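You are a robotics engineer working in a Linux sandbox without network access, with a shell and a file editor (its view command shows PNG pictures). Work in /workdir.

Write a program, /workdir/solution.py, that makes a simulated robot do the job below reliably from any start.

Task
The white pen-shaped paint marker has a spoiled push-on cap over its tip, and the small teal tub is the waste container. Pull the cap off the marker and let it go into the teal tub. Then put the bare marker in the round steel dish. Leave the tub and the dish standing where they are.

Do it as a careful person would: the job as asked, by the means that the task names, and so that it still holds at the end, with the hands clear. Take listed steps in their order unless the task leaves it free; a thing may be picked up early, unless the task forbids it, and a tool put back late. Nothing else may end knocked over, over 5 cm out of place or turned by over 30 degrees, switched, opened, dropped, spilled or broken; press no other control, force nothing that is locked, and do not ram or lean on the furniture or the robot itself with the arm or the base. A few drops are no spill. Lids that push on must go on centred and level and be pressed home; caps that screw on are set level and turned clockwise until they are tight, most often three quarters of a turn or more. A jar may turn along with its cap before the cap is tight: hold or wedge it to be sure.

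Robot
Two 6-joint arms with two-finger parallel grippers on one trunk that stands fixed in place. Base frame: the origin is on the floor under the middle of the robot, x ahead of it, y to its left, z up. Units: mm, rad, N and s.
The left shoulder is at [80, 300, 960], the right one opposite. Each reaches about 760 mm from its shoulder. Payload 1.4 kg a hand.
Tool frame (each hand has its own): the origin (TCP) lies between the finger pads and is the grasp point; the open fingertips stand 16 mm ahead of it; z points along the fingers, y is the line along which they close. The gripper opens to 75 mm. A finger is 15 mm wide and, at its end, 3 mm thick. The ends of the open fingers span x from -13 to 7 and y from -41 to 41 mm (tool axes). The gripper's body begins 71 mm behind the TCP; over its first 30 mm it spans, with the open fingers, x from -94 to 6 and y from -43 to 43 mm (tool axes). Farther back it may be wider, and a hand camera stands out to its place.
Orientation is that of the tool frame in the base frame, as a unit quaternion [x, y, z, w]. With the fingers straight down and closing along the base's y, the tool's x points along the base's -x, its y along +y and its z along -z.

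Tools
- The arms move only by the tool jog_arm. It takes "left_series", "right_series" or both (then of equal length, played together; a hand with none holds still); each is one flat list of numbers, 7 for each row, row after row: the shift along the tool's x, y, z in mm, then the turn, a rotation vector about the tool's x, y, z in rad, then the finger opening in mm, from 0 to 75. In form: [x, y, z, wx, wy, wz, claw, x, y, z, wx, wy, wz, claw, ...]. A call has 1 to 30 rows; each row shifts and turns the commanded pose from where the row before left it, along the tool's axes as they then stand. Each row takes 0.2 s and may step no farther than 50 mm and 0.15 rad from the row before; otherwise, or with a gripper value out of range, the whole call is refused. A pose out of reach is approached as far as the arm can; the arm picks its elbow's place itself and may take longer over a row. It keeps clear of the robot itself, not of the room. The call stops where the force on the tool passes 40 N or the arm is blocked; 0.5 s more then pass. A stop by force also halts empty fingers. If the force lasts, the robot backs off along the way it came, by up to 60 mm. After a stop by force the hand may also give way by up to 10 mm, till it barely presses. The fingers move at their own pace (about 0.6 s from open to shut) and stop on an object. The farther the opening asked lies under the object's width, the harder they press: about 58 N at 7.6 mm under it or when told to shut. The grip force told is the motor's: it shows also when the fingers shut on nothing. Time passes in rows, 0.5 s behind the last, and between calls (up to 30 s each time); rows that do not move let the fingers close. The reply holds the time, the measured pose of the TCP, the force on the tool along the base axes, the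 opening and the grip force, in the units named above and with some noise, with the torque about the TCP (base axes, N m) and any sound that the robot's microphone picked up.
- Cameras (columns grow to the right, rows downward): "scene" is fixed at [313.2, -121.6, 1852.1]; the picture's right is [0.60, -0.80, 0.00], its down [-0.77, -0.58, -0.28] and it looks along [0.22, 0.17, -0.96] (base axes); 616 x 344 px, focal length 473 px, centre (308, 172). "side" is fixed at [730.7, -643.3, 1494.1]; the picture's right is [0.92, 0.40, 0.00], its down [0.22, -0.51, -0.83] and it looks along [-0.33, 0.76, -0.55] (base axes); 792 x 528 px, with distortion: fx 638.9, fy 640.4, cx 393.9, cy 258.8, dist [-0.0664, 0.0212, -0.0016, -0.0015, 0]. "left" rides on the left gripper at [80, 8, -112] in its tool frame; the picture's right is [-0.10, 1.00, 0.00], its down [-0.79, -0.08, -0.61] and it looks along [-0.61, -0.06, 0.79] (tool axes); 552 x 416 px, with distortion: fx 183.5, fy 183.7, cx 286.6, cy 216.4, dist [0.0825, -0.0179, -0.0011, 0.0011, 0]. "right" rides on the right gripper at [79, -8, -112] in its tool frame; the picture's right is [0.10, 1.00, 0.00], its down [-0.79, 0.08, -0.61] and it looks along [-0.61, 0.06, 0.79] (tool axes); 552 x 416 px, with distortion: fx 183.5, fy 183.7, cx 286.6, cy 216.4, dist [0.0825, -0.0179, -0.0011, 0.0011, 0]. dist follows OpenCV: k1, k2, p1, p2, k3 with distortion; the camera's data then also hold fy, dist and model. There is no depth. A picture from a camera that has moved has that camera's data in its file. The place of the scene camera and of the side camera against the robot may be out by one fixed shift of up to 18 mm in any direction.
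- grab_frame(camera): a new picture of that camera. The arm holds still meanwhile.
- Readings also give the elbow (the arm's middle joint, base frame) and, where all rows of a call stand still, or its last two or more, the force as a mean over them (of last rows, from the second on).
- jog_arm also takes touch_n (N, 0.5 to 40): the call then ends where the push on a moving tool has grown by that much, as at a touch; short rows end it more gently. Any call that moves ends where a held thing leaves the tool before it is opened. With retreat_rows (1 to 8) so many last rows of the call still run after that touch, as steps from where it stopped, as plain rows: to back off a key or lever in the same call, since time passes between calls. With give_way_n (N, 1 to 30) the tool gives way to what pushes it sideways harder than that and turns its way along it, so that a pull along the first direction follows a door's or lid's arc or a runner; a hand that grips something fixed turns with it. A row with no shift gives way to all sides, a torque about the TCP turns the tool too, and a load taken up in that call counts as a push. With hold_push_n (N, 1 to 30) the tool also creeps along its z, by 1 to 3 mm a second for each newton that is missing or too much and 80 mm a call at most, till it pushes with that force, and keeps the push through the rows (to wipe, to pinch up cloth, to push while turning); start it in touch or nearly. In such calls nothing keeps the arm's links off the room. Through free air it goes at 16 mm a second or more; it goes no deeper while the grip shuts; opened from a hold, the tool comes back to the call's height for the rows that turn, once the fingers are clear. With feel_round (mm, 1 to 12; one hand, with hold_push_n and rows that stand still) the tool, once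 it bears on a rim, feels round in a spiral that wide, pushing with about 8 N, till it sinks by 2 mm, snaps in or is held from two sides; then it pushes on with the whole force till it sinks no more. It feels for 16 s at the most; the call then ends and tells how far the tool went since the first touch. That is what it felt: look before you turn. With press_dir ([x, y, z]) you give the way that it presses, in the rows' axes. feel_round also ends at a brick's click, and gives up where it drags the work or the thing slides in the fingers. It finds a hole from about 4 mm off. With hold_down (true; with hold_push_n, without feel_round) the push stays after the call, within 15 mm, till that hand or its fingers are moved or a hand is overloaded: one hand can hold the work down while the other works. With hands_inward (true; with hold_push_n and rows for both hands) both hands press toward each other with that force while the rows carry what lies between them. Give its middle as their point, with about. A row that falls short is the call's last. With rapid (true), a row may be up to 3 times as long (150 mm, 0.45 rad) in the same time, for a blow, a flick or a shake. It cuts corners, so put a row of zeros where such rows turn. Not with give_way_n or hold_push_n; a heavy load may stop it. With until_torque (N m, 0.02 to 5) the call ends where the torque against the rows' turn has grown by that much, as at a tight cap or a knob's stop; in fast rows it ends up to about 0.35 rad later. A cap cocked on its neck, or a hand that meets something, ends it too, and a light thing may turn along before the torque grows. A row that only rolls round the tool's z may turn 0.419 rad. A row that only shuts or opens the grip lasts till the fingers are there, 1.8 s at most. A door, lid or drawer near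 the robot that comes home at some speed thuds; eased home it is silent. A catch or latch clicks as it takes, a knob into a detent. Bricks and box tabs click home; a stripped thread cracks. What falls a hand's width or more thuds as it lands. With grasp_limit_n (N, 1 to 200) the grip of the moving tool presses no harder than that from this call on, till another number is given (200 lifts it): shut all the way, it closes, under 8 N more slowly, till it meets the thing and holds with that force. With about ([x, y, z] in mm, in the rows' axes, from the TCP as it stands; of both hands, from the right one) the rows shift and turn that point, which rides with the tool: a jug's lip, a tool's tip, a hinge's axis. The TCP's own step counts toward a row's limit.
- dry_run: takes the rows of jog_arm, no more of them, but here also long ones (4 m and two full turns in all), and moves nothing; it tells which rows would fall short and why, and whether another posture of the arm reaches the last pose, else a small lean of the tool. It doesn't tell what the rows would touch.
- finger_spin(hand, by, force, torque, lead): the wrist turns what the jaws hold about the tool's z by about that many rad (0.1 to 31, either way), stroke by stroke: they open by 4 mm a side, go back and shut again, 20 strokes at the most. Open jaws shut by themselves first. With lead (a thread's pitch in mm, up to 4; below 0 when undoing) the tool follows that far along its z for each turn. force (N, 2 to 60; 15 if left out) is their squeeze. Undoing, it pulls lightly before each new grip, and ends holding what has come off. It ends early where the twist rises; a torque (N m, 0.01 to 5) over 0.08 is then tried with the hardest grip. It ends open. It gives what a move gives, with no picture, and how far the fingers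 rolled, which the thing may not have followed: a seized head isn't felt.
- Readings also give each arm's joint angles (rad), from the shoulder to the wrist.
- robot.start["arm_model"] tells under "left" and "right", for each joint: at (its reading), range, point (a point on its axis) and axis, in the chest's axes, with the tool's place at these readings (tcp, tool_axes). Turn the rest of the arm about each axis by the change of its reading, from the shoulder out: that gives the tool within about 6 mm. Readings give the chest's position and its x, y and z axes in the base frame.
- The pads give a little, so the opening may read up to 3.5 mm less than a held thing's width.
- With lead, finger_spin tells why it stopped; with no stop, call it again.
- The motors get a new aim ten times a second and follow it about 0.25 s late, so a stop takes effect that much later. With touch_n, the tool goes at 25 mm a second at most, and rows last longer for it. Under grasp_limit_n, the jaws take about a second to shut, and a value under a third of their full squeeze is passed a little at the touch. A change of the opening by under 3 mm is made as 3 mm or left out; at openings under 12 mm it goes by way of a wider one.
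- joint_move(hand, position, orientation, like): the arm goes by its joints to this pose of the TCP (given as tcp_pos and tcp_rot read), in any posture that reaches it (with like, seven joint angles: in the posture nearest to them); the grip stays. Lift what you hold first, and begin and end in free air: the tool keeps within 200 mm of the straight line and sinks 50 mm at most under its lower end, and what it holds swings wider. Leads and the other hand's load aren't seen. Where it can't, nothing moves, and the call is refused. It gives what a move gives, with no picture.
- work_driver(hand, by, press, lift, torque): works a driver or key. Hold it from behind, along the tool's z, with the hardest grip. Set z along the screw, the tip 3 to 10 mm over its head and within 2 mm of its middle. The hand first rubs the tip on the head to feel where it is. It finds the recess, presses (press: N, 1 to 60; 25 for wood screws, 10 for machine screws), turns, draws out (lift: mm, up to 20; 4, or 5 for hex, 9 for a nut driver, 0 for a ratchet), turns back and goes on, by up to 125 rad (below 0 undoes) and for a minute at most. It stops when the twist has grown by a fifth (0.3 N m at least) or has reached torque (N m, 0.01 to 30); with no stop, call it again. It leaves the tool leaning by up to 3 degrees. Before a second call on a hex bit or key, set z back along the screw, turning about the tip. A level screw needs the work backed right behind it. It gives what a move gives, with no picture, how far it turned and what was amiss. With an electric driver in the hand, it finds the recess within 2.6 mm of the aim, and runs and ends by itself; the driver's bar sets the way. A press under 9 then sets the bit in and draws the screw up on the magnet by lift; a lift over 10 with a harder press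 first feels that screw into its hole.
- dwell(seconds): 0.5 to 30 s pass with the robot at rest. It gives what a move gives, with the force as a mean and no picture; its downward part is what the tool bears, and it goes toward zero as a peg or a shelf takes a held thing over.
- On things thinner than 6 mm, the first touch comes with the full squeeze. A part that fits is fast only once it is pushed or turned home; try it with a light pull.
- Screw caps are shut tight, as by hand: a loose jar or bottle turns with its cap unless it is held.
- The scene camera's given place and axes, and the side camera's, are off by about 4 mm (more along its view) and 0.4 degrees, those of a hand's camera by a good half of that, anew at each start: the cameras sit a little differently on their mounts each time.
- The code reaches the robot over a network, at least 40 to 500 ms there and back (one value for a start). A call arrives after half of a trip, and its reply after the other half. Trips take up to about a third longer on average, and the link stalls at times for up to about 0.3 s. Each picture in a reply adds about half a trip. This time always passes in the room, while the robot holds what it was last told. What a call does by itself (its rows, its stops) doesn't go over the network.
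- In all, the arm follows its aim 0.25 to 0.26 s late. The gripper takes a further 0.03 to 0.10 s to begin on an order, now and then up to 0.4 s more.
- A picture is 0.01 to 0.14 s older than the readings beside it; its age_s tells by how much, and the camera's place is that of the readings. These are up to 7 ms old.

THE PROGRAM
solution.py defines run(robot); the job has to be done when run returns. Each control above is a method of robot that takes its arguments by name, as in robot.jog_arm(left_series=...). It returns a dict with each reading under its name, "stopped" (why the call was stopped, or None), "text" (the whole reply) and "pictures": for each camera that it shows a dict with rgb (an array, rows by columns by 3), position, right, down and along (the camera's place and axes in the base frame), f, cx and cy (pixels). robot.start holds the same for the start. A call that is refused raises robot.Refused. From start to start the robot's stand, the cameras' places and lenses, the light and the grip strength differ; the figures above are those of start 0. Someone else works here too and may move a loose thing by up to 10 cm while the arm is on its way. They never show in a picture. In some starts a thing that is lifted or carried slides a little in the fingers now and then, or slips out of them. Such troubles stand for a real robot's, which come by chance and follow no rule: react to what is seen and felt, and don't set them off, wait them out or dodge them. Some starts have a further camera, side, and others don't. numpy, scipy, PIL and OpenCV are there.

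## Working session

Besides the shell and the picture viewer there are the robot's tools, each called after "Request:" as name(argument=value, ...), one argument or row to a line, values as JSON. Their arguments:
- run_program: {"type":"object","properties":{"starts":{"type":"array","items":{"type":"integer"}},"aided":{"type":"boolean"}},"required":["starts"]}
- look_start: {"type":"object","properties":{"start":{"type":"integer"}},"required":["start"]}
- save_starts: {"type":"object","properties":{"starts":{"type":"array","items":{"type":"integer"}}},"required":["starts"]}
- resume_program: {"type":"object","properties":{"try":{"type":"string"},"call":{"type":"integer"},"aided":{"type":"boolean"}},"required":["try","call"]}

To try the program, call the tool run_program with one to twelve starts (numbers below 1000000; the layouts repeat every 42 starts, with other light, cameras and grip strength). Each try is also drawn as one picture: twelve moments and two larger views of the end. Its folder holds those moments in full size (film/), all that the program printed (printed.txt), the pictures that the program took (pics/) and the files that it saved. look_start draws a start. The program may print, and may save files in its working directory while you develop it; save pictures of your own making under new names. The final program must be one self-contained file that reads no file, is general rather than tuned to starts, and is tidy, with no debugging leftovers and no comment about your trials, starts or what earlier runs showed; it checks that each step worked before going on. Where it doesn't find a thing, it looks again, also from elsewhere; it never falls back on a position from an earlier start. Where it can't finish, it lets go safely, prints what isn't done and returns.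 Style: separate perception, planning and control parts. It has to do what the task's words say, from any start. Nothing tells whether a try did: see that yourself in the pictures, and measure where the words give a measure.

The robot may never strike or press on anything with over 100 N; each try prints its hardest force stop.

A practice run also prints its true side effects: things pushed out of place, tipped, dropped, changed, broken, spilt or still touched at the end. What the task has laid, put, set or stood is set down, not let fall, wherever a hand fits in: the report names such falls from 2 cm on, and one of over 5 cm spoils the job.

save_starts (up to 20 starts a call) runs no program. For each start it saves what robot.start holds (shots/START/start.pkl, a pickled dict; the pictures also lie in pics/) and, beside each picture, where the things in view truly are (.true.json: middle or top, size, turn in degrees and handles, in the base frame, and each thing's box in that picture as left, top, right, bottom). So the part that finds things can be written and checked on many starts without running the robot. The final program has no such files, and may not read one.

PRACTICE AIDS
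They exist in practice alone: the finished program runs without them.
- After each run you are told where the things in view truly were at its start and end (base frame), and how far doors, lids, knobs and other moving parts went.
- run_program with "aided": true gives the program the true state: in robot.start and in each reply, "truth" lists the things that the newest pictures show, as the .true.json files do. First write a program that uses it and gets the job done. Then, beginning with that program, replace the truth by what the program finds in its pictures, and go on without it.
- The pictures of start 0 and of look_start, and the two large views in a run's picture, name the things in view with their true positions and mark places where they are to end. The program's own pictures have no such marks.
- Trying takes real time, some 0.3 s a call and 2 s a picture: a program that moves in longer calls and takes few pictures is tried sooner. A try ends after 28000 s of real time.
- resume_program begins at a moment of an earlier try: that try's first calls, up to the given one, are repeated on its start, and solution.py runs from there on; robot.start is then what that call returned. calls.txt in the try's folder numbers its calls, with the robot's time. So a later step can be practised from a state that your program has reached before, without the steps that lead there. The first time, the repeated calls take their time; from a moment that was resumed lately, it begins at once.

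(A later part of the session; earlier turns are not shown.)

```bash
cd /workdir && sed -n 1,520p solution.py
```

```text
"""Pull the cap off the paint marker, let it go into the teal tub, and lay the marker in the dish.

Perception fits the outlines of the known shapes to the pictures.  Planning picks hand poses that
the arms reach and that keep clear of the things.  Control moves the arms and corrects their
readings by what the hand cameras see.  The job at the end looks, picks the next step and checks it.
Lengths are in mm and angles in rad; poses are 4x4 matrices.
"""
import itertools
from contextlib import suppress
from dataclasses import dataclass

import cv2
import numpy as np
from numpy.linalg import inv, norm
from scipy.spatial.transform import Rotation

BENCH_Z = 900.0                             # bench height, refined by the pictures
WORK_AREA = (380, 880), (-620, 620)         # x and y ranges that the hands can serve
X, Y, UP = np.eye(3)
DEG = np.pi / 180
SIDES = ("left", "right")


# ======================================================================================
# Geometry
# ======================================================================================

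def unit(v):
    return v / (norm(v, axis=-1, keepdims=True) + 1e-12)


def turn(vector):
    """Rotation matrix of a rotation vector, or of each of several."""
    return Rotation.from_rotvec(np.array(vector, float)).as_matrix()


def pose(rotation=np.eye(3), position=np.zeros(3)):
    result = np.zeros(np.broadcast_shapes(np.shape(rotation)[:-2], np.shape(position)[:-1]) + (4, 4))
    result[..., :3, :3], result[..., :3, 3], result[..., 3, 3] = rotation, position, 1
    return result


def carry(frame, points):
    moved = points @ np.swapaxes(frame[..., :3, :3], -1, -2)
    return moved + (frame[..., :3, 3] if np.ndim(points) == 1 else frame[..., None, :3, 3])


def shifted(frame, shift):
    return pose(frame[..., :3, :3], frame[..., :3, 3] + shift)


def gap(start, end):
    """Shift and rotation vector (outer axes) that lead from one pose to another."""
    rotation = Rotation.from_matrix(end[..., :3, :3] @ np.swapaxes(start[..., :3, :3], -1, -2))
    return np.concatenate([end[..., :3, 3] - start[..., :3, 3], rotation.as_rotvec()], -1)


def stepped(frame, step):
    """The inverse of gap: the pose that this shift and rotation vector lead to."""
    return pose(turn(step[..., 3:]) @ frame[..., :3, :3], frame[..., :3, 3] + step[..., :3])


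def heading(angle):
    return np.stack([np.cos(angle), np.sin(angle), np.zeros_like(angle)], -1)


def about(axis, angles):
    return turn(np.multiply.outer(angles, axis))


def axes_along(axis, toward=UP):
    """Columns: the direction square to `axis` that is nearest to `toward`, a third one, `axis`."""
    first = toward - axis * (toward @ axis)
    first = unit(first if norm(first) > 1e-6 else np.cross(axis, Y))
    return np.column_stack([first, np.cross(axis, first), axis])


def grid(*values):
    return np.stack(np.meshgrid(*values, indexing="ij"), -1).reshape(-1, len(values)).astype(float)


def spread(limit, step):
    return step * np.arange(-int(limit / step), int(limit / step) + 1)


@dataclass(frozen=True)
class Shape:
    """A solid of revolution: (place along the axis, radius) corners, and where dark rings run."""
    name: str
    tone: str
    profile: tuple
    rings: tuple = ()
    floor_height: float = 0.0       # of a vessel

    @property
    def length(self):
        return self.profile[-1][0]

    @property
    def radius(self):
        return max(r for _, r in self.profile)

    def radius_at(self, along):
        places, radii = zip(*self.profile)
        return np.interp(along, places, radii, left=-1.0, right=-1.0)


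CAPPED = Shape("capped marker", "white",
               ((0, 8.6), (85, 8.6), (86.5, 8.9), (106, 8.9), (126.5, 7.0), (128, 6.0)), (6.5, 85.0))
BARE = Shape("bare marker", "white",
             ((0, 8.6), (86, 8.6), (86.5, 5.8), (99, 5.8), (103, 2.0), (110, 1.7)), (6.5, 84.5))
CAP = Shape("cap", "white", ((0, 8.9), (19, 8.9), (39.5, 7.0), (41, 6.0)))
TUB = Shape("teal tub", "teal", ((0, 41.1), (70, 50.0)), floor_height=4.0)
DISH = Shape("steel dish", "white", ((0, 58.0), (14, 62.5), (41.3, 75.3)), floor_height=14.0)
SEAM = CAPPED.length - CAP.length


@dataclass(frozen=True)
class Body:
    """A shape at a place: the middle of its first end, and its axis."""
    shape: Shape
    origin: np.ndarray
    axis: np.ndarray

    def at(self, along):
        return self.origin + np.multiply.outer(along, self.axis)

    @property
    def middle(self):
        return self.at(self.shape.length / 2)

    def moved(self, frame):
        return Body(self.shape, carry(frame, self.origin), frame[:3, :3] @ self.axis)

    def reversed(self):
        return Body(self.shape, self.at(self.shape.length), -self.axis)

    def frame(self, toward=UP):
        return pose(axes_along(self.axis, toward), self.origin)

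    def spheres(self):
        """Spheres (x, y, z, radius) that stand for a pen part, or for a vessel's wall."""
        along = np.linspace(4, self.shape.length - 4, int(self.shape.length / 7))
        radii = self.shape.radius_at(along)
        if not self.shape.floor_height:
            return np.column_stack([self.at(along), radii])
        spokes = heading(np.linspace(0, 2 * np.pi, int(self.shape.radius))) @ axes_along(self.axis).T
        centres = (self.at(along)[:, None] + (radii[:, None, None] - 2) * spokes).reshape(-1, 3)
        return np.column_stack([centres, np.full(len(centres), 4)])

    def cylindrical(self, points):
        """Each point's place along the axis and its distance from it."""
        along = (points - self.origin) @ self.axis
        return along, norm(points - self.at(along), axis=-1)


def resting(shape, middle, angle=0.0):
    """A vessel standing, or a pen part lying, on the bench."""
    if shape.floor_height:
        return Body(shape, np.array([middle[0], middle[1], BENCH_Z]), UP)
    centre = np.array([middle[0], middle[1], BENCH_Z + shape.radius])
    return Body(shape, centre - heading(angle) * shape.length / 2, heading(angle))



class Chain:
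    """An arm's kinematics.  The methods also take whole arrays of postures or poses."""

    def __init__(self, start, side):
        model = start["arm_model"][side]
        chest = pose(np.array(start["chest axes"]).T, start["chest position"])
        self.joints = [i for i, (low, high) in enumerate(model["range"]) if high > low]
        self.home, self.limits, points, axes = (
            np.array(model[key], float)[self.joints] for key in ("at", "range", "point", "axis"))
        self.points, self.axes = carry(chest, points), unit(axes @ chest[:3, :3].T)
        self.tool = chest @ pose(Rotation.from_matrix(np.array(model["tool_axes"]).T).as_matrix(), model["tcp"])
        upper, fore = unit(np.diff(self.points[1:4], axis=0))
        self.limits[2, 0] = self.home[2] - np.arccos(upper @ fore) + 0.1   # the elbow stays bent
        self.ready = self.home + [0, 0.15, -0.5, -0.5, 0, 0]                # reaching forward
        self.screws = np.zeros((6, 4, 4))
        self.screws[:, :3, :3] = np.cross(np.eye(3), self.axes[:, None])
        self.screws[:, :3, 3] = np.cross(self.points, self.axes)

    def forward(self, angles):
        """The tool's pose, and a point and the direction of each joint's axis."""
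        change = (angles - self.home)[..., None, None]
        steps = np.eye(4) + np.sin(change) * self.screws + (1 - np.cos(change)) * (self.screws @ self.screws)
        frames = np.stack(list(itertools.accumulate(np.moveaxis(steps, -3, 0), np.matmul)), -3)
        points = (frames[..., :3, :3] @ self.points[..., None])[..., 0] + frames[..., :3, 3]
        return frames[..., -1, :, :] @ self.tool, points, (frames[..., :3, :3] @ self.axes[..., None])[..., 0]

    def solve(self, goal, seed, offsets=0.0, margin=0.0):
        """The posture near `seed` that comes nearest to the goal, and by how many mm it misses."""
        def least_squares(rates, error):
            damping = (60 + np.sum(error ** 2, -1))[..., None, None] * np.eye(6)
            return np.linalg.solve(rates @ np.swapaxes(rates, -1, -2) + damping, rates @ error[..., None])[..., 0]

        lever, (low, high) = 200.0, (self.limits + np.multiply.outer(margin, [1, -1])).T
        angles = np.broadcast_to(seed, goal.shape[:-2] + (6,))
        for _ in range(20):
            tool, points, axes = self.forward(angles + offsets)
            error = gap(tool, goal) * np.repeat([1, lever], 3)
            if np.abs(error).max() < 0.02:
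                break
            rates = np.concatenate([np.cross(axes, tool[..., None, :3, 3] - points), lever * axes], -1)
            step = least_squares(rates, error)
            free = (angles + step > low) & (angles + step < high)
            if not free.all():      # the other joints make up for those that run into an end
                step = np.where(free, 0, np.clip(angles + step, low, high) - angles)
                step += least_squares(rates * free[..., None], error - np.sum(rates * step[..., None], -2))
            angles = np.clip(angles + step, low, high)
        return angles, norm(error, axis=-1)


PAD = np.array([0.0, 0.0, 8.0])     # tool axes: where a pen part picked off a top lies between the fingers
FINGER_SPHERES = 72


def hand_spheres(opening):
    """Spheres (x, y, z, radius; tool axes) that stand for the fingers, gripper, wrist and camera."""
    spheres = []
    for z in (13, 8, 2, -5, -13, -22, -32, -43, -56):
        depth = (16 - z) / 76
        radius = max(2.5, 1.5 + 10.5 * depth)
        for x in np.linspace(7 - radius, -3 - 67 * depth + radius, 4):
            spheres += [(x, way * (opening / 2 + radius), z, radius) for way in (-1, 1)]
    spheres += [(x, y, z, 17) for x in (-80, -56, -32, -8) for y in (-31, -10, 10, 31) for z in (-73, -88)]
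    spheres += [(-44, 0, z, 34) for z in (-110, -135, -165)]
    spheres += [(x, 0, -125, 10) for x in range(-5, 80, 12)] + [(90, y, -125, 20) for y in (-8, 8)]
    return np.array(spheres, float)


def arm_spheres(chain, angles, opening):
    """Spheres (base frame) for the hand, the wrist and the forearm; the fingers' come first."""
    tool, points, _ = chain.forward(angles)
    hand = hand_spheres(opening)
    forearm = np.moveaxis(np.linspace(points[..., 2, :], points[..., 3, :], 8), 0, -2)
    centres = np.concatenate([carry(tool, hand[:, :3]), points[..., 4:5, :], forearm], -2)
    radii = np.r_[hand[:, 3], 42, 60, np.full(7, 48)]
    return np.concatenate([centres, np.broadcast_to(radii[:, None], centres.shape[:-1] + (1,))], -1)


# ======================================================================================
# Perception
# ======================================================================================

class Belief:
    """Mean and covariance of all the unknowns: the errors in the places of arms, cameras and things."""

    def __init__(self):
        self.mean, self.cov = np.zeros(0), np.zeros((0, 0))
        self.edge_bias = self.add(1)

    def add(self, count):
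        self.mean, self.cov = np.pad(self.mean, (0, count)), np.pad(self.cov, (0, count))
        return np.arange(len(self.mean) - count, len(self.mean))

    def loosen(self, slot, doubt):
        self.cov[slot, slot] += np.square(doubt)

    def reset(self, slot, doubt):
        self.mean[slot] = self.cov[slot] = self.cov[:, slot] = 0
        self.loosen(slot, doubt)


def doubts(shift, degrees):
    return np.r_[np.broadcast_to(shift, 3), np.broadcast_to(degrees, 3) * DEG]


class Frame:
    """A frame that rides on a parent (or stands in the room); six unknowns shift and turn it."""

    def __init__(self, belief, parent=None, place=np.eye(4), doubt=0.0):
        self.belief, self.slot = belief, belief.add(6)
        self.parent, self.place = parent, place
        belief.reset(self.slot, doubt)

    def pose(self):
        error = self.belief.mean[self.slot]
        return (self.parent.pose() if self.parent else np.eye(4)) @ self.place @ pose(turn(error[3:]), error[:3])

    def own_twists(self):
        frame = self.pose()
        return np.block([[frame[:3, :3], np.cross(frame[:3, 3], frame[:3, :3].T).T], [np.zeros((3, 3)), frame[:3, :3]]])

    def twists(self):
        """How each of the belief's unknowns moves this frame: shift at the origin, and turn."""
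        result = self.parent.twists() if self.parent else np.zeros((6, len(self.belief.mean)))
        result[:, self.slot] = self.own_twists()
        return result


class ToolFrame(Frame):
    """Where a tool truly is: its reading, corrected by an unknown offset in each joint."""

    def __init__(self, belief, chain):
        super().__init__(belief, Frame(belief, doubt=doubts(2.5, 0)), doubt=2.2 * DEG)
        self.chain, self.angles = chain, chain.home

    def read(self, reading):
        angles = self.chain.solve(reading, self.angles, margin=-0.1)[0]
        self.belief.loosen(self.slot, np.sqrt(np.abs(angles - self.angles)) * 0.6 * DEG)
        self.angles = angles

    def distrust(self):
        """Allows for the offsets being farther from what is believed than was thought."""
        self.belief.loosen(self.slot, 1.2 * DEG)

    @property
    def offsets(self):
        return self.belief.mean[self.slot]

    def pose(self, angles=None):
        return self.parent.pose() @ self.chain.forward((self.angles if angles is None else angles) + self.offsets)[0]

    def posture_for(self, goal, seed=None, margin=0.05):
        """The joint readings that bring the tool truly to the goal, and by how many mm they miss it."""
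        seed = self.angles if seed is None else seed
        return self.chain.solve(inv(self.parent.pose()) @ goal, seed, self.offsets, margin)

    def own_twists(self):
        _, points, axes = self.chain.forward(self.angles + self.offsets)
        return np.hstack([np.cross(points, axes), axes]).T


@dataclass(frozen=True)
class Guess:
    """A body in the axes of the frame that bears it; it may be off by `doubt`, turning about `pivot`."""
    parent: Frame
    body: Body
    doubt: np.ndarray
    pivot: np.ndarray
    sighted: bool = False   # it was read off the picture at hand, so only its surroundings need searching


class Thing(Frame):
    """A body on the bench or in a hand.  While its place is unknown, it has no parent."""

    def __init__(self, belief, shape):
        super().__init__(belief)
        self.shape, self.local = shape, None

    def put(self, guess):
        self.parent, self.place = guess.parent, pose(position=guess.pivot)
        self.shape, self.local = guess.body.shape, guess.body.moved(inv(self.place))
        self.belief.reset(self.slot, guess.doubt)

    @property
    def held(self):
        return isinstance(self.parent, ToolFrame)

    def body(self, within=None):
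        return self.local.moved(inv(within.pose()) @ self.pose() if within else self.pose())


def given_pose(picture):
    axes = np.array([picture["right"], picture["down"], picture["along"]], float).T
    return pose(Rotation.from_matrix(axes).as_matrix(), picture["position"])


class View:
    """One picture, taken from `frame`; the `blockers` (spheres) hide what lies behind them."""

    def __init__(self, picture, frame, blockers):
        self.frame, self.camera = frame, frame.pose()
        self.focal = np.array([picture["f"], picture.get("fy", picture["f"])], float)
        self.centre = np.array([picture["cx"], picture["cy"]], float) - 0.5
        self.dist = np.asarray(picture.get("dist", np.zeros(5)), float)
        red, green, blue = np.moveaxis(np.asarray(picture["rgb"], np.float32), 2, 0)
        cool = np.minimum(green, blue)
        self.tones = {"white": cv2.GaussianBlur(np.minimum(cool, red), (0, 0), 0.6),
                      "teal": cv2.GaussianBlur(np.maximum(cool - red, 0), (0, 0), 0.6)}
        self.depth = np.full(red.shape, 1e4, np.float32)
        self.block(blockers)

    @property
    def eye(self):
        return self.camera[:3, 3]

    def block(self, spheres):
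        spheres = spheres[(spheres[:, :3] - self.eye) @ self.camera[:3, 2] > spheres[:, 3] + 10]
        rays = spheres[:, :3] - self.eye
        across = unit(np.cross(rays, self.camera[:3, 1]))
        ring = heading(np.arange(12) * np.pi / 6)[:, :2]
        rims = ring @ np.stack([across, unit(np.cross(rays, across))], 1) * (spheres[:, 3, None, None] + 1)
        corners = self.project(spheres[:, None, :3] + rims).round().astype(np.int32)
        depths = norm(rays, axis=1) - spheres[:, 3]
        layer = np.full_like(self.depth, np.inf)
        for i in np.argsort(-depths):
            cv2.fillConvexPoly(layer, corners[i], float(depths[i]))
        self.depth = np.minimum(self.depth, layer)

    def pixel_size(self, points):
        return norm(points - self.eye, axis=-1) / self.focal[0]

    def project(self, points):
        local = (points - self.eye) @ self.camera[:3, :3]
        depth = np.maximum(local[..., 2], 1e-3)
        x, y = np.clip(local[..., 0] / depth, -9, 9), np.clip(local[..., 1] / depth, -9, 9)
        r2 = np.minimum(x * x + y * y, 4.5)
        k1, k2, p1, p2, k3 = self.dist
        gain = 1 + r2 * (k1 + r2 * (k2 + r2 * k3))
        u = x * gain + 2 * p1 * x * y + p2 * (r2 + 2 * x * x)
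        v = y * gain + 2 * p2 * x * y + p1 * (r2 + 2 * y * y)
        return np.stack([u, v], -1) * self.focal + self.centre

    def sample(self, image, points, how=cv2.INTER_LINEAR):
        """The image's values at 3D points; NaN outside of the picture."""
        pixels = self.project(points).astype(np.float32).reshape(-1, 2)
        count = len(pixels)
        pixels = np.resize(pixels, (count // 256 + 1, 256, 2))
        values = cv2.remap(image, pixels, None, how, borderValue=np.nan)
        return values.ravel()[:count].reshape(points.shape[:-1])

    def shows(self, points):
        return self.sample(self.depth, points, cv2.INTER_NEAREST) > norm(points - self.eye, axis=-1)


@dataclass
class Outline:
    points: np.ndarray
    normals: np.ndarray     # outward, square to the line of sight
    is_ring: np.ndarray     # a dark line rather than a silhouette
    lengths: np.ndarray     # how much of the edge each point stands for, as foreshortened

    def __getitem__(self, chosen):
        return Outline(*(values[chosen] for values in vars(self).values()))


def outline(body, eye, spacing):
    """Points of a body's edges as seen from `eye`."""
    shape = body.shape
    first, second, axis = axes_along(body.axis, unit(eye - body.origin)).T
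    height, distance = body.cylindrical(eye)
    pieces = []

    def spokes(angles):
        return np.outer(np.cos(angles), first) + np.outer(np.sin(angles), second)

    def edge(points, tangents, out, ring=False):
        normals = np.cross(tangents, unit(points - eye))
        lengths = norm(normals, axis=1) * norm(body.middle - eye) / norm(points - eye, axis=1)
        normals = unit(normals) * np.sign(np.sum(normals * out, 1, keepdims=True) + 1e-9)
        return Outline(points, normals, np.full(len(points), ring), np.minimum(lengths, 1.5))

    def circle(along, radius, ring=False):
        count = max(12, int(2 * np.pi * radius / spacing))
        out = spokes((np.arange(count) + 0.5) * 2 * np.pi / count)
        return edge(body.at(along) + radius * out, np.cross(axis, out), out, ring)

    def joined():
        return Outline(*(np.concatenate(values) for values in zip(*(vars(piece).values() for piece in pieces))))

    if shape is DISH:   # its mirroring outside can't be told from the bench: only rim and floor count
        floor = circle(*shape.profile[1])
        share = (shape.length - shape.floor_height) / max(height - shape.floor_height, 1.0)
        seen = body.cylindrical(floor.points + share * (eye - floor.points))[1] < shape.radius - 4
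        pieces += [circle(*shape.profile[-1]), floor[seen]]
        return joined()

    slopes = [-np.pi / 2]
    for (s0, r0), (s1, r1) in zip(shape.profile, shape.profile[1:]):
        slopes.append(np.arctan2(r0 - r1, s1 - s0))
        count = int(round((s1 - s0) / spacing))
        cosine = (r0 - np.tan(slopes[-1]) * (height - s0)) / max(distance, 1e-6)
        if count and abs(cosine) < 1:
            along = s0 + (np.arange(count) + 0.5) * (s1 - s0) / count
            for out in spokes(np.array([1, -1]) * np.arccos(cosine)):
                flank = body.at(along) + np.outer(shape.radius_at(along), out)
                pieces.append(edge(flank, unit((s1 - s0) * axis + (r1 - r0) * out), out))
    slopes.append(np.pi / 2)
    for corner, low, high in zip(shape.profile, slopes, slopes[1:]):
        rim = circle(*corner)
        slope = np.arcsin(np.clip(rim.normals @ axis, -1, 1))
        pieces.append(rim[(slope >= low) & (slope < high)])
    for along in shape.rings:
        ring = circle(along, shape.radius_at(along), True)
        pieces.append(ring[np.sum(unit(ring.points - body.at(along)) * unit(eye - ring.points), 1) > 0.45])
    edges = joined()
    probes = edges.points[:, None] + unit(eye - edges.points)[:, None] * spread(shape.length, 6.0)[:, None]
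    along, off = body.cylindrical(probes)
    return edges[edges.is_ring | ~np.any(off < shape.radius_at(along) - 0.4, 1)]


def contrast(inside, outside):
    return (inside - outside) / (inside + outside + 30)


def sweep(view, body, shifts, turns, step):
    """How well the body's outline suits the picture after each shift and turn (some `step` mm apart)."""
    edges = outline(body, view.eye - np.mean(shifts, 0), (body.shape.length + 4 * body.shape.radius) / 26)
    edges, rotations = edges[~edges.is_ring], np.swapaxes(turn(turns), -1, -2)
    points = (edges.points - body.middle) @ rotations + body.middle + shifts[:, None]
    reach = edges.normals @ rotations * max(0.7 * step, 1.2 * view.pixel_size(points.mean((0, 1))))
    tone = view.tones[body.shape.tone]
    step_up = contrast(view.sample(tone, points - reach), view.sample(tone, points + reach))
    return np.where(view.shows(points) & np.isfinite(step_up), np.tanh(step_up / 0.25), 0.2) @ edges.lengths


def find_edges(view, body, span):
    """The outline, with each point's pixel size, offset to the nearest clear edge, and that edge's strength."""
    extent = body.shape.length + 4 * body.shape.radius
    spacing = max(1.5 * view.pixel_size(body.middle), extent / 70)
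    edges = outline(body, view.eye, spacing)
    size = view.pixel_size(edges.points)
    ticks = spread(span + 2, 0.5)
    probes = edges.points[:, None] + edges.normals[:, None] * (size[:, None] * ticks)[..., None]
    values = view.sample(view.tones[body.shape.tone], probes)
    beside = edges.points + edges.normals * 2 * size[:, None]
    usable = np.isfinite(values).all(1) & view.shows(edges.points) & view.shows(beside)
    edges, size, values = edges[usable], size[usable], values[usable]
    inner, outer, rim = values[:, 2:-6], values[:, 6:-2], np.minimum(values[:, :-8], values[:, 8:])
    response = np.where(edges.is_ring[:, None], rim - values[:, 4:-4], inner - outer)
    relative = response / (inner + outer + 30)      # so a silhouette beats the shading just inside it
    ticks, rows = ticks[4:-4], np.arange(len(size))
    best = np.clip(np.argmax(relative * np.exp(-0.5 * (ticks / span) ** 2), 1), 1, len(ticks) - 2)
    for values in (relative, response):
        best = np.clip(best + np.argmax(values[rows[:, None], best[:, None] + [-1, 0, 1]], 1) - 1, 1, len(ticks) - 2)
    before, peak, after = (response[rows, best + k] for k in (-1, 0, 1))
    offset = ticks[best] + np.clip(0.25 * (before - after) / np.minimum(before - 2 * peak + after, -1e-6), -0.3, 0.3)
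```

```bash
cd /workdir && sed -n 520,1050p solution.py
```

```text
    offset = ticks[best] + np.clip(0.25 * (before - after) / np.minimum(before - 2 * peak + after, -1e-6), -0.3, 0.3)
    return edges, size, offset, np.clip((relative[rows, best] - 0.02) / 0.1, 0, 1), 2 * extent / spacing


@dataclass
class Match:
    support: float      # the share of the visible outline that met an edge
    extent: float       # the length of the visible outline, as a share of a whole one seen from the side
    visible: float      # the share of the outline that the picture can show
    surprise: float     # how far this lies from what was believed, in squared standard deviations
    mean: np.ndarray
    cov: np.ndarray
    kept: bool = False

    @property
    def merit(self):
        return (self.support - 0.35) * np.sqrt(self.extent) - self.surprise / 200

    @property
    def good(self):
        return self.support > 0.55 and self.visible > 0.3 and self.surprise < 35


def refine(view, thing, start):
    """The belief that lays the thing's outline on the nearest edges, searched for from `start`."""
    belief = thing.belief
    prior, change = belief.mean, start - belief.mean
    for span in (5, 3, 2, 2):
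        belief.mean = prior + change
        view.camera, body = view.frame.pose(), thing.body()
        edges, size, offset, strength, whole = find_edges(view, body, span)
        design = np.hstack([edges.normals, np.cross(edges.points, edges.normals)]) / size[:, None]
        design = design @ (thing.twists() - view.frame.twists())
        offset = offset + design @ change
        design[:, belief.edge_bias] = ~edges.is_ring[:, None]
        share = edges.lengths * (1 + 2 * edges.is_ring)
        for scale in np.maximum(span * 0.65 ** np.arange(5), 0.8):
            weighted = design.T * strength * share / (1 + ((offset - design @ change) / scale) ** 2) ** 2
            cov = np.linalg.solve(np.eye(len(prior)) + belief.cov @ weighted @ design, belief.cov)
            change = cov @ weighted @ offset
    misfit = offset - design @ change
    support = np.sum((np.abs(misfit) < np.maximum(1, 0.8 / size)) * strength * share) / max(share.sum(), 12)
    visible = view.shows(outline(body, view.eye, body.shape.radius / 3).points).mean()
    belief.mean = prior
    view.camera = view.frame.pose()
    return Match(support, share.sum() / whole, visible, change @ weighted @ misfit, prior + change, (cov + cov.T) / 2)


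def match(view, thing, sighted=False):
    """The best fit of a thing's outline among the places that the belief allows."""
    belief, body = thing.belief, thing.body()
    belief.reset(belief.edge_bias, 0.3)
    view.camera = view.frame.pose()
    relative = thing.twists() - view.frame.twists()
    relative[:3] += np.cross(relative[3:].T, body.middle).T
    cov = belief.cov
    if sighted:
        cov = np.zeros_like(cov)
        cov[thing.slot, thing.slot] = np.minimum(belief.cov[thing.slot, thing.slot], doubts(7, 4) ** 2)
    values, vectors = np.linalg.eigh(cov)
    root = vectors * np.sqrt(np.maximum(values, 0))
    scatter = norm(relative[:3] @ root) + norm(relative[3:] @ root) * body.shape.length / 4
    draws = np.zeros((1, len(values)))
    pixels = scatter / view.pixel_size(body.middle)
    if pixels > 2:
        count = int(min(100 + 8 * pixels ** 2, 3000))
        draws = 1.2 * np.random.default_rng(0).standard_normal((count, len(values))) @ root.T
        motions = draws @ relative.T
        scores = sweep(view, body, motions[:, :3], motions[:, 3:], min(scatter / 5, 0.8 * body.shape.radius))
        draws = np.vstack([0 * draws[0], draws[np.argsort(-scores)[:1 + count // 600]]])
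    return max((refine(view, thing, belief.mean + draw) for draw in draws), key=lambda found: found.merit)


def adopt_best(view, thing, guesses, least=0.0):
    """Tries each guess (None for the present belief, which is favoured) and keeps the best fit if it is good."""
    belief = thing.belief
    before = dict(vars(thing)), belief.mean, belief.cov
    trials = []
    for guess in guesses:
        belief.mean, belief.cov = before[1].copy(), before[2].copy()
        if guess:
            thing.put(guess)
        found = match(view, thing, guess and guess.sighted)
        trials.append((found.merit + 0.1 * (guess is None and found.support > 0.45), found, dict(vars(thing))))
        vars(thing).update(before[0])
    _, found, state = max(trials, key=lambda trial: trial[0])
    found.kept = found.good and found.support > least
    state, belief.mean, belief.cov = (state, found.mean, found.cov) if found.kept else before
    vars(thing).update(state)
    view.camera = view.frame.pose()
    return found


def likely_places(view, shape, top, back):
    """Bodies at rest on the bench, where a plan view of the picture has a patch that stands out like one."""
    cell, vessel = 3.0, shape.floor_height > 0
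    xs, ys = np.arange(*WORK_AREA[0], cell), np.arange(*WORK_AREA[1], cell)
    points = grid(xs, ys, [top + (0.8 * shape.length if vessel else shape.radius)])
    plan = np.log(view.sample(view.tones[shape.tone], points) + 15)
    known = np.isfinite(plan) & view.shows(points)
    if not known.any():
        return []
    plan = np.where(known, plan, np.median(plan[known])).reshape(len(xs), len(ys))
    ticks = spread(max(shape.length / 2, shape.radius) + 18, cell)
    angles = np.arange(1 if vessel else 24) * 7.5 * DEG
    responses = []
    for angle in angles:
        along, across, _ = (grid(ticks, ticks, [0]) @ turn(UP * angle)).T
        beyond, beside = np.abs(along) - shape.length / 2, np.abs(across) - shape.radius
        outside = np.hypot(along, across) - shape.radius if vessel else np.maximum(beyond, beside)
        ring = (outside > 4) & (outside < 14)
        masks = [outside < -2] + [ring & (way * across > 0) for way in (-1, 1)]
        masks += [] if vessel else [ring & (beside < -2) & (way * along > 0) for way in (-1, 1)]
        inner, *around = (cv2.filter2D(plan, -1, (mask / mask.sum()).reshape(len(ticks), -1)) for mask in masks)
        responses.append(inner - np.max(around, 0))
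    response, best_angle = np.max(responses, 0), angles[np.argmax(responses, 0)]
    peaks = np.argwhere((response == cv2.dilate(response, np.ones((11, 11)))) & (response > (0.35 if vessel else 0.65)))
    peaks = peaks[xs[peaks[:, 0]] < back]
    peaks = peaks[np.argsort(-response[tuple(peaks.T)])[:4]]
    return [resting(shape, (xs[i], ys[j]), best_angle[i, j]) for i, j in peaks]


def white_area_in(view, tub):
    """How many square mm of the tub's mouth show something white; it takes a free view from above."""
    mouth, points = tub.at(TUB.length), grid(spread(TUB.radius, 1.0), spread(TUB.radius, 1.0), [0])
    points = points[norm(points, axis=1) < TUB.radius - 4]
    if unit(view.eye - mouth)[2] < 0.75 or not view.shows(mouth + 1.5 * points + 15 * unit(view.eye - mouth)).all():
        return 0
    white, teal = (view.sample(view.tones[tone], mouth + points) for tone in ("white", "teal"))
    return np.sum((white > 2 * teal) & (white > 1.3 * np.median(white)))


class World:
    """What is believed about the bench and the things, and how a picture changes that."""

    def __init__(self):
        self.belief = Belief()
        self.bench = Frame(self.belief, doubt=doubts([0, 0, 8], 0))
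        self.tub, self.dish, self.marker, self.cap = (Thing(self.belief, shape) for shape in (TUB, DISH, CAPPED, CAP))
        self.vessels = [self.tub, self.dish]
        self.back = None    # the x where the clutter behind the vessels begins

    @property
    def top(self):
        return BENCH_Z + self.bench.pose()[2, 3]

    def see_vessels(self, view):
        """Checks the vessels against the picture; returns those that it shows."""
        seen = {vessel for vessel in self.vessels if self.follow(view, vessel)}
        known = [vessel.body() for vessel in self.vessels if vessel.parent]
        for vessel in known:
            view.block(vessel.spheres())
        if self.back is None and len(known) == 2:
            self.back = max(vessel.origin[0] for vessel in known) + 140
        return seen

    def see_parts(self, view, parts):
        """Likewise for these pen parts; one whose place is known is not taken for the other."""
        seen = set()
        for part in sorted((self.marker, self.cap), key=lambda each: not each.held):
            if part in parts and (self.follow_in_hand if part.held else self.follow)(view, part):
                seen.add(part)
            if part.parent:
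                view.block(part.body().spheres() + [0, 0, 0, 6])
        return seen

    def follow(self, view, thing):
        """Checks a thing that is in no hand against the picture, and seeks it if it has gone."""
        if not thing.parent:
            return self.seek(view, thing)
        body, guesses = thing.body(self.bench), [None]
        steepness, grain = unit(view.eye - body.at(body.shape.length))[2], view.pixel_size(body.middle)
        if thing is self.dish and steepness < 0.25:
            return False        # seen edge on, the dish has no outline
        if thing not in self.vessels:
            if grain > 6.5 * steepness:
                return False    # too coarse a view for so thin a thing
            if grain < 1.6:     # fine enough to tell its ends apart
                guesses.append(self.sighted(body.reversed()))
        found = adopt_best(view, thing, guesses)
        return found.kept or (found.visible >= 0.5 and self.seek(view, thing))

    def seek(self, view, thing):
        """Searches the whole work area for a thing that rests on the bench or in the dish."""
        bodies = likely_places(view, thing.shape, self.top, self.back - 50 if self.back else np.inf)
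        if thing not in self.vessels:
            bodies = [self.settled(body) for body in bodies]
            bodies += [body.reversed() for body in bodies]
        least = 0.8 if thing is self.cap else 0.7      # a glint can look somewhat like so small a thing
        return bool(bodies) and adopt_best(view, thing, [self.sighted(body) for body in bodies], least).kept

    def in_dish(self, body):
        return bool(self.dish.parent) and self.dish.body().cylindrical(body.middle)[1] < DISH.radius - 15

    def settled(self, body):
        """A pen part at rest under this place (bench axes), on the bench or on the dish's floor."""
        lying = resting(body.shape, body.middle, np.arctan2(body.axis[1], body.axis[0]))
        return lying.moved(pose(position=DISH.floor_height * self.in_dish(body) * UP))

    def sighted(self, body):
        turning = 0 if body.shape.floor_height else 30
        return Guess(self.bench, body, doubts([100, 100, 0], [0, 0, turning]), body.middle, sighted=True)

    def follow_in_hand(self, view, thing):
        """A held thing may have slid, or swung about the line between the finger pads."""
        self.belief.loosen(thing.slot, doubts([1.5, 0, 1.5], [0, 2, 0]))
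        if adopt_best(view, thing, [None], least=0.75).kept:
            return True
        body = thing.body(thing.parent)
        grip = body.at(body.cylindrical(PAD)[0])
        swung = [body.moved(pose(rotation, grip - rotation @ grip)) for rotation in about(Y, spread(75, 15) * DEG)]
        guesses = [Guess(thing.parent, each, doubts([5, 0.7, 5], [1, 8, 1]), grip) for each in swung]
        return adopt_best(view, thing, [None] + guesses, least=0.7).kept or adopt_best(view, thing, [None]).kept

    def grasped(self, tool, body):
        """Fingers that have shut on `body` (base frame) have also centred it between them."""
        body = body.moved(inv(tool.pose()))
        along = body.cylindrical(PAD)[0]
        grip, axis = body.at(along) * [1, 0, 1], unit(body.axis * [1, 0, 1])
        return Guess(tool, Body(body.shape, grip - axis * along, axis), doubts([2.5, 0.7, 2.5], [1, 3, 1]), grip)

    def let_go(self, thing):
        body = self.settled(thing.body())
        thing.put(Guess(self.bench, body, doubts([8, 8, 1], [0, 0, 10]), body.middle))


# ======================================================================================
# Planning
# ======================================================================================

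UNFIT = 100.0       # the cost of a pose that is out of reach or too near to something
OPEN, EASED = 44.0, 30.0    # finger openings for taking a thing and for letting it go
ON_BARREL, ON_CAP = (16.0, 68.0), (98.0, 105.0)     # where along the marker the fingers can grip
BALANCE = 50.0              # the marker's centre of weight, with or without its cap
GRIP_LEAN = 46 * DEG        # lets a hand reach far and still bring the marker down level


def nearest_gap(first, second):
    """The least distance between two sets of spheres."""
    first, second = first.astype(np.float32), second.astype(np.float32)
    a, b = first[..., :3], second[..., :3]
    squares = np.sum(a * a, -1)[..., :, None] + np.sum(b * b, -1)[..., None, :] - 2 * a @ np.swapaxes(b, -1, -2)
    return np.min(np.sqrt(np.abs(squares)) - first[..., :, None, 3] - second[..., None, :, 3], (-1, -2))


def carried(frames, spheres):
    centres = carry(frames, spheres[:, :3])
    return np.concatenate([centres, np.broadcast_to(spheres[:, 3:], centres.shape[:-1] + (1,))], -1)


@dataclass
class Room:
    """What an arm has to keep clear of."""
    top: float
    back: float             # beyond this x stands clutter that is not measured
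    vessels: list
    others: np.ndarray      # spheres: the other arm and its load

    def over_top(self, spheres):
        return np.min(spheres[..., 2] - spheres[..., 3], -1) - self.top

    def off_things(self, spheres):
        gaps = [self.back - spheres[..., 0]]
        for vessel in self.vessels:
            along, off = vessel.cylindrical(spheres[..., :3])
            (low, inner), (high, outer) = vessel.shape.profile[-2:]
            wall = np.array([high - low, outer - inner])
            place = np.stack([along - low, off - inner], -1)
            gaps.append(norm(place - np.minimum(place @ wall / (wall @ wall), 1)[..., None] * wall, axis=-1))
        return np.min(np.min(gaps, 0) - spheres[..., 3], -1)

    def off_bench(self, spheres):
        return np.minimum(self.over_top(spheres), self.off_things(spheres))

    def off_others(self, spheres):
        return nearest_gap(spheres, self.others)

    def clearance(self, spheres):
        return np.minimum(self.off_bench(spheres), self.off_others(spheres))


def crowding(clearance, least, wanted):
    return 6 * np.maximum(1 - clearance / wanted, 0) ** 2 + UNFIT * (clearance < least)


def reach(arm, goals, stretch=8):
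    """Postures for the goals, and a cost for missing them, stretching the elbow or nearing a joint's end."""
    angles, miss = arm.tool.posture_for(goals, arm.chain.ready)
    slack = np.minimum(angles - arm.chain.limits[:, 0], arm.chain.limits[:, 1] - angles)
    strain = 40 * np.sum(np.maximum(0.3 - slack, 0) ** 2, -1) + stretch * np.maximum(0.75 - slack[..., 2], 0) ** 2
    return angles, strain + miss + UNFIT * (miss > 1)


def hand_poses(places, yaw, tilt, spin, point):
    """Tool poses with the tool's `point` at `places`; the fingers tilt from straight down toward `yaw`."""
    return pose(about(UP, yaw) @ about(Y, np.pi - tilt) @ about(UP, spin), places) @ pose(position=-point)


def grip_poses(frames, along, roll, twist, lean, point):
    """Tool poses that close across the z axis of `frames`, with the tool's `point` on it at `along`.

    The hand comes from the frames' x, rolled about the axis.  `lean` lowers the camera toward the
    axis: toward its near end, or with a `twist` of half a turn toward its far end.
    """
    upright = np.array([[0, 0, -1], [0, -1, 0], [-1, 0, 0]], float)
    rotation = about(X, twist) @ about(UP, roll) @ upright @ about(Y, -lean)
    return frames @ pose(rotation, np.outer(along, UP)) @ pose(position=-point)


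def lying_frames(places, yaw, pitch, roll):
    """Frames whose z points along `yaw` and `pitch`; x points up, rolled about z."""
    return pose(about(UP, yaw) @ about(Y, np.pi / 2 - pitch) @ about(UP, roll + np.pi), places)


def held_frame(thing):
    """A held thing's frame in the tool's axes, with x toward the bulk of the hand."""
    body = thing.body(thing.parent)
    across = np.cross(body.axis, Y)
    return body.frame(across * np.sign(across @ [-0.5, 0, -1]))


def bearing(arm, place):
    """The direction from the arm's shoulder to a place."""
    return np.arctan2(*(place - arm.chain.points[0])[1::-1])


class Plan:
    """A family of tool poses that serve one step, and the cheapest among them.

    The choice is kept as numbers relative to the things, so the pose follows what is seen later.
    """
    way_in = (0.5, 0.7)     # the hand comes from behind its fingers and from above, in these shares
    random = np.random.default_rng(0)

    def __init__(self, arm, room, bounds):
        self.arm, self.room = arm, room
        low, high = np.array(bounds, float).T
        choices = self.random.uniform(low, high, (40 * len(low) ** 2, len(low)))
        for scatter in np.geomspace(0.15, 0.012, len(low) + 1):
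            costs = np.concatenate([self.costs(*batch.T) for batch in np.array_split(choices, len(choices) // 200)])
            best = choices[np.argsort(costs)[:25]]
            children = np.repeat(best, 16, 0) + scatter * (high - low) * self.random.standard_normal((400, len(low)))
            choices = np.vstack([best, np.clip(children, low, high)])
        self.choice, self.cost = best[0], costs.min()

    @property
    def possible(self):
        return self.cost < UNFIT

    def backed(self, poses, distance):
        return shifted(poses, distance * (self.way_in[1] * UP - self.way_in[0] * poses[..., :3, 2]))

    def pose(self, distance=0.0):
        """The chosen pose, or the one so far before it on the way in."""
        return self.backed(self.poses(*self.choice[:, None])[0], distance)

    def poses(self, *choice):
        raise NotImplementedError

    def costs(self, *choice):
        raise NotImplementedError


class Pick(Plan):
    """Takes a pen part from where it lies; the fingers may square it up as they close.

    The capped marker is taken by the part that lies nearer to the wrist, so the other sticks out ahead.
    """

    def __init__(self, arm, room, thing):
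        self.thing = thing
        stretch = {CAP: (12, 22), BARE: ON_BARREL, CAPPED: (ON_BARREL[0], ON_CAP[1])}[thing.shape]
        super().__init__(arm, room, [stretch, (-30 * DEG, 30 * DEG), (-50 * DEG, 230 * DEG), (0, 55 * DEG)])

    @staticmethod
    def skew(twist):
        return np.arcsin(np.abs(np.sin(twist)))

    def openings(self, twist):
        return np.minimum(OPEN + 0.8 * self.skew(twist) / DEG, 75)

    @property
    def opening(self):
        return float(self.openings(self.choice[2]))

    def poses(self, along, roll, twist, lean):
        return grip_poses(self.thing.body().frame(), along, roll, twist, lean, PAD)

    def costs(self, along, roll, twist, lean):
        poses = self.poses(along, roll, twist, lean)
        angles, cost = reach(self.arm, poses, stretch=20)     # a stretched arm is poor at fine moves
        spheres = self.arm.spheres(angles, OPEN)
        spheres[:, :FINGER_SPHERES, 3] += (self.openings(twist)[:, None] - OPEN) / 2
        cost += reach(self.arm, self.backed(poses, 50))[1] / 2
        cost += crowding(self.room.over_top(spheres[:, FINGER_SPHERES:]), 5, 25)
        cost += crowding(self.room.off_things(spheres), 3, 25) + crowding(self.room.off_others(spheres), 15, 40)
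        if self.thing.shape is CAPPED:
            cost += UNFIT * np.where(np.cos(twist) > 0, along > ON_BARREL[1], along < ON_CAP[0])
        cost += np.abs(along - min(BALANCE, self.thing.shape.length / 2)) / 9 + np.abs(lean - GRIP_LEAN) / (8 * DEG)
        return cost + np.abs(roll) / (4 * DEG) + self.skew(twist) / (5 * DEG) + UNFIT * (self.skew(twist) > 50 * DEG)


class Meet(Plan):
    """Holds the marker across between the arms, so that `arm` can take its free end and both can draw apart."""
    way_in = (1.0, 0.0)
    POINT = np.array([-3.0, 0.0, 4.0])

    def __init__(self, arm, room, holder, thing):
        self.holder, self.thing = holder, thing
        self.by_cap = thing.body(holder.tool).cylindrical(PAD)[0] < SEAM
        self.outward, self.along, leans = (1, ON_CAP[1], (-50, -10)) if self.by_cap else (-1, BALANCE - 10, (25, 40))
        across = self.outward * np.sign(arm.chain.points[0, 1]) * np.pi / 2
        places = [(room.back - 300, room.back - 140), (-200, 200), (room.top + 80, room.top + 220)]
        turns = [(across - 1, across + 1), (-0.8, 0.8), (-1.9, 1.9)]
        super().__init__(arm, room, places + turns + [(-1.6, 1.6), np.radians(leans)])

    def frames(self, x, y, z, *turns):
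        return lying_frames(np.column_stack([x, y, z]), *turns) @ pose(position=-self.along * UP)

    def holder_pose(self):
        return self.frames(*self.choice[:6, None])[0] @ inv(held_frame(self.thing))

    def taking(self, frames, roll, lean):
        return grip_poses(frames, np.full(len(roll), self.along), roll, 0.0, lean, self.POINT)

    def poses(self, *choice):
        return self.taking(self.holder.pose() @ held_frame(self.thing), *choice[6:])

    def costs(self, *choice):
        frames = self.frames(*choice[:6])
        giving, taking = frames @ inv(held_frame(self.thing)), self.taking(frames, *choice[6:])
        axis = self.outward * frames[:, :3, 2]
        cost, hands = 0.0, []
        for arm, poses in ((self.holder, giving), (self.arm, taking), (self.holder, shifted(giving, -45 * axis)),
                           (self.arm, shifted(taking, 45 * axis)), (self.arm, self.backed(taking, 110))):
            angles, strain = reach(arm, poses)
            hands.append(arm.spheres(angles, OPEN if arm is self.arm else arm.width))
            cost += strain + crowding(self.room.off_bench(hands[-1]), 15, 45)
        fingers, bulk = hands[1][:, :FINGER_SPHERES], hands[1][:, FINGER_SPHERES:]
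        pen = carried(giving, self.thing.body(self.holder.tool).spheres())
        cost += crowding(nearest_gap(hands[0], fingers), 3, 15) + crowding(nearest_gap(hands[0], bulk), 10, 40)
        cost += crowding(nearest_gap(pen, bulk), 8, 20)
        cost += crowding(self.room.off_bench(pen), 25, 60)
        middle = pen[..., :3].mean(1)
        sight = unit(middle - (self.backed(taking, 40) @ self.arm.camera.place)[:, :3, 3])
        cost += 6 * np.sum(sight * axis, 1) ** 2 + 4 * (1 + sight[:, 2])    # seen from the side, against the bench
        for vessel in self.room.vessels:
            cost += np.clip(vessel.shape.radius + 40 - vessel.cylindrical(middle)[1], 0, 60) / 20
        cost += norm(middle - self.thing.body().middle, axis=1) / 90
        return cost + (middle[:, 2] - self.room.top) / 30 + ((self.room.back - 190 - middle[:, 0]) / 40) ** 2


class Drop(Plan):
    """Holds the cap low over the middle of the tub, with the fingers so that it falls clear of them.

    On the way in the wrist is rolled by a `glance`, so that its camera has the tub in view.
    """
    way_in = (0.5, 0.7)

    def __init__(self, arm, room, tub, cap):
        self.tub, self.cap = tub, cap.body(arm.tool)
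        toward = bearing(arm, tub.body().origin)
        super().__init__(arm, room, [(-22, 22), (-22, 22), (40, 160), (toward - 0.9, toward + 0.9), (0, 95 * DEG),
                                     (-2, 2), (-1.7, 1.7)])

    def poses(self, x, y, z, yaw, tilt, spin, _):
        return hand_poses(self.tub.body().origin + np.column_stack([x, y, z]), yaw, tilt, spin, self.cap.middle)

    def glancing(self, poses, distance, glance):
        return self.backed(poses, distance) @ pose(about(UP, glance))

    def pose(self, distance=0.0):
        return self.glancing(super().pose(), distance, self.choice[-1] * (distance > 0))

    def costs(self, *choice):
        x, y, z, *_, glance = choice
        poses, cost = self.poses(*choice), 0.0
        for stage in (poses, self.glancing(poses, 15, glance / 2), self.glancing(poses, 15, glance)):
            angles, strain = reach(self.arm, stage)
            spheres = np.concatenate([self.arm.spheres(angles, EASED), carried(stage, self.cap.spheres())], 1)
            cost = np.maximum(cost, strain + crowding(self.room.clearance(spheres), 10, 30))
        camera = self.glancing(poses, 40, glance) @ self.arm.camera.place
        sight = unit(self.tub.body().middle - camera[:, :3, 3])
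        cost += 12 * np.maximum(np.arccos(np.sum(sight * camera[:, :3, 2], 1)) - 35 * DEG, 0) + np.abs(glance) / 2
        slant, off_middle = np.abs(poses[:, 2, 1]), np.hypot(x, y)
        return cost + 8 * slant ** 2 + z / 15 + off_middle ** 2 / 100 + UNFIT * ((off_middle > 22) | (slant > 0.6))


class Lay(Plan):
    """Brings the marker down to the dish's floor, as low as the opened fingers allow."""
    way_in = (0.4, 0.8)

    def __init__(self, arm, room, thing, dish):
        self.thing, self.dish = thing, dish
        yaw = bearing(arm, self.floor()) + np.pi * (thing.body(arm.tool).axis @ [-1, 0, 1] < 0)
        super().__init__(arm, room, [(yaw - 1.2, yaw + 1.2), (-0.9, 0.9), (-1.0, 1.0), (-8, 8), (-15, 15)])

    def floor(self):
        return self.dish.body().at(DISH.floor_height)

    def poses(self, yaw, pitch, roll, ahead, aside):
        body, floor = self.thing.body(self.arm.tool), self.floor()
        places = floor + ahead[:, None] * heading(yaw) + aside[:, None] * heading(yaw + np.pi / 2)
        frames = lying_frames(places, yaw, pitch, roll) @ pose(position=-UP * body.shape.length / 2)
        poses = frames @ inv(held_frame(self.thing))
        low = carried(poses, np.vstack([hand_spheres(EASED)[:FINGER_SPHERES], body.spheres()]))
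        return shifted(poses, np.outer(floor[2] - np.min(low[..., 2] - low[..., 3], 1), UP))

    def falls(self, poses):
        body = self.thing.body(self.arm.tool)
        return carry(poses, body.middle)[..., 2] - body.shape.radius - self.floor()[2]

    def costs(self, yaw, pitch, roll, ahead, aside):
        poses = self.poses(yaw, pitch, roll, ahead, aside)
        angles, cost = reach(self.arm, poses)
        spheres = self.arm.spheres(angles, EASED)
        cost += reach(self.arm, self.backed(poses, 70))[1] / 4
        cost += crowding(self.room.over_top(spheres[:, FINGER_SPHERES:]), 1, 10) / 2
        cost += crowding(self.room.off_things(spheres), 4, 22) + crowding(self.room.off_others(spheres), 15, 40)
        cost += crowding(self.room.off_things(carried(poses, self.thing.body(self.arm.tool).spheres())), 0, 5)
        falls = self.falls(poses)
        cost += falls / 3 + np.maximum(falls - 14, 0) + UNFIT * (falls > 40)
        return cost + 3 * roll ** 2 + (ahead / 5) ** 2 + (aside / 10) ** 2


class Wait(Plan):
    """Keeps a held thing level and low over the bench, beside the vessels on the arm's own side."""

    def __init__(self, arm, room, thing):
        side = np.sign(arm.chain.points[0, 1])
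        outer = max(side * vessel.origin[1] + vessel.shape.radius for vessel in room.vessels)
```

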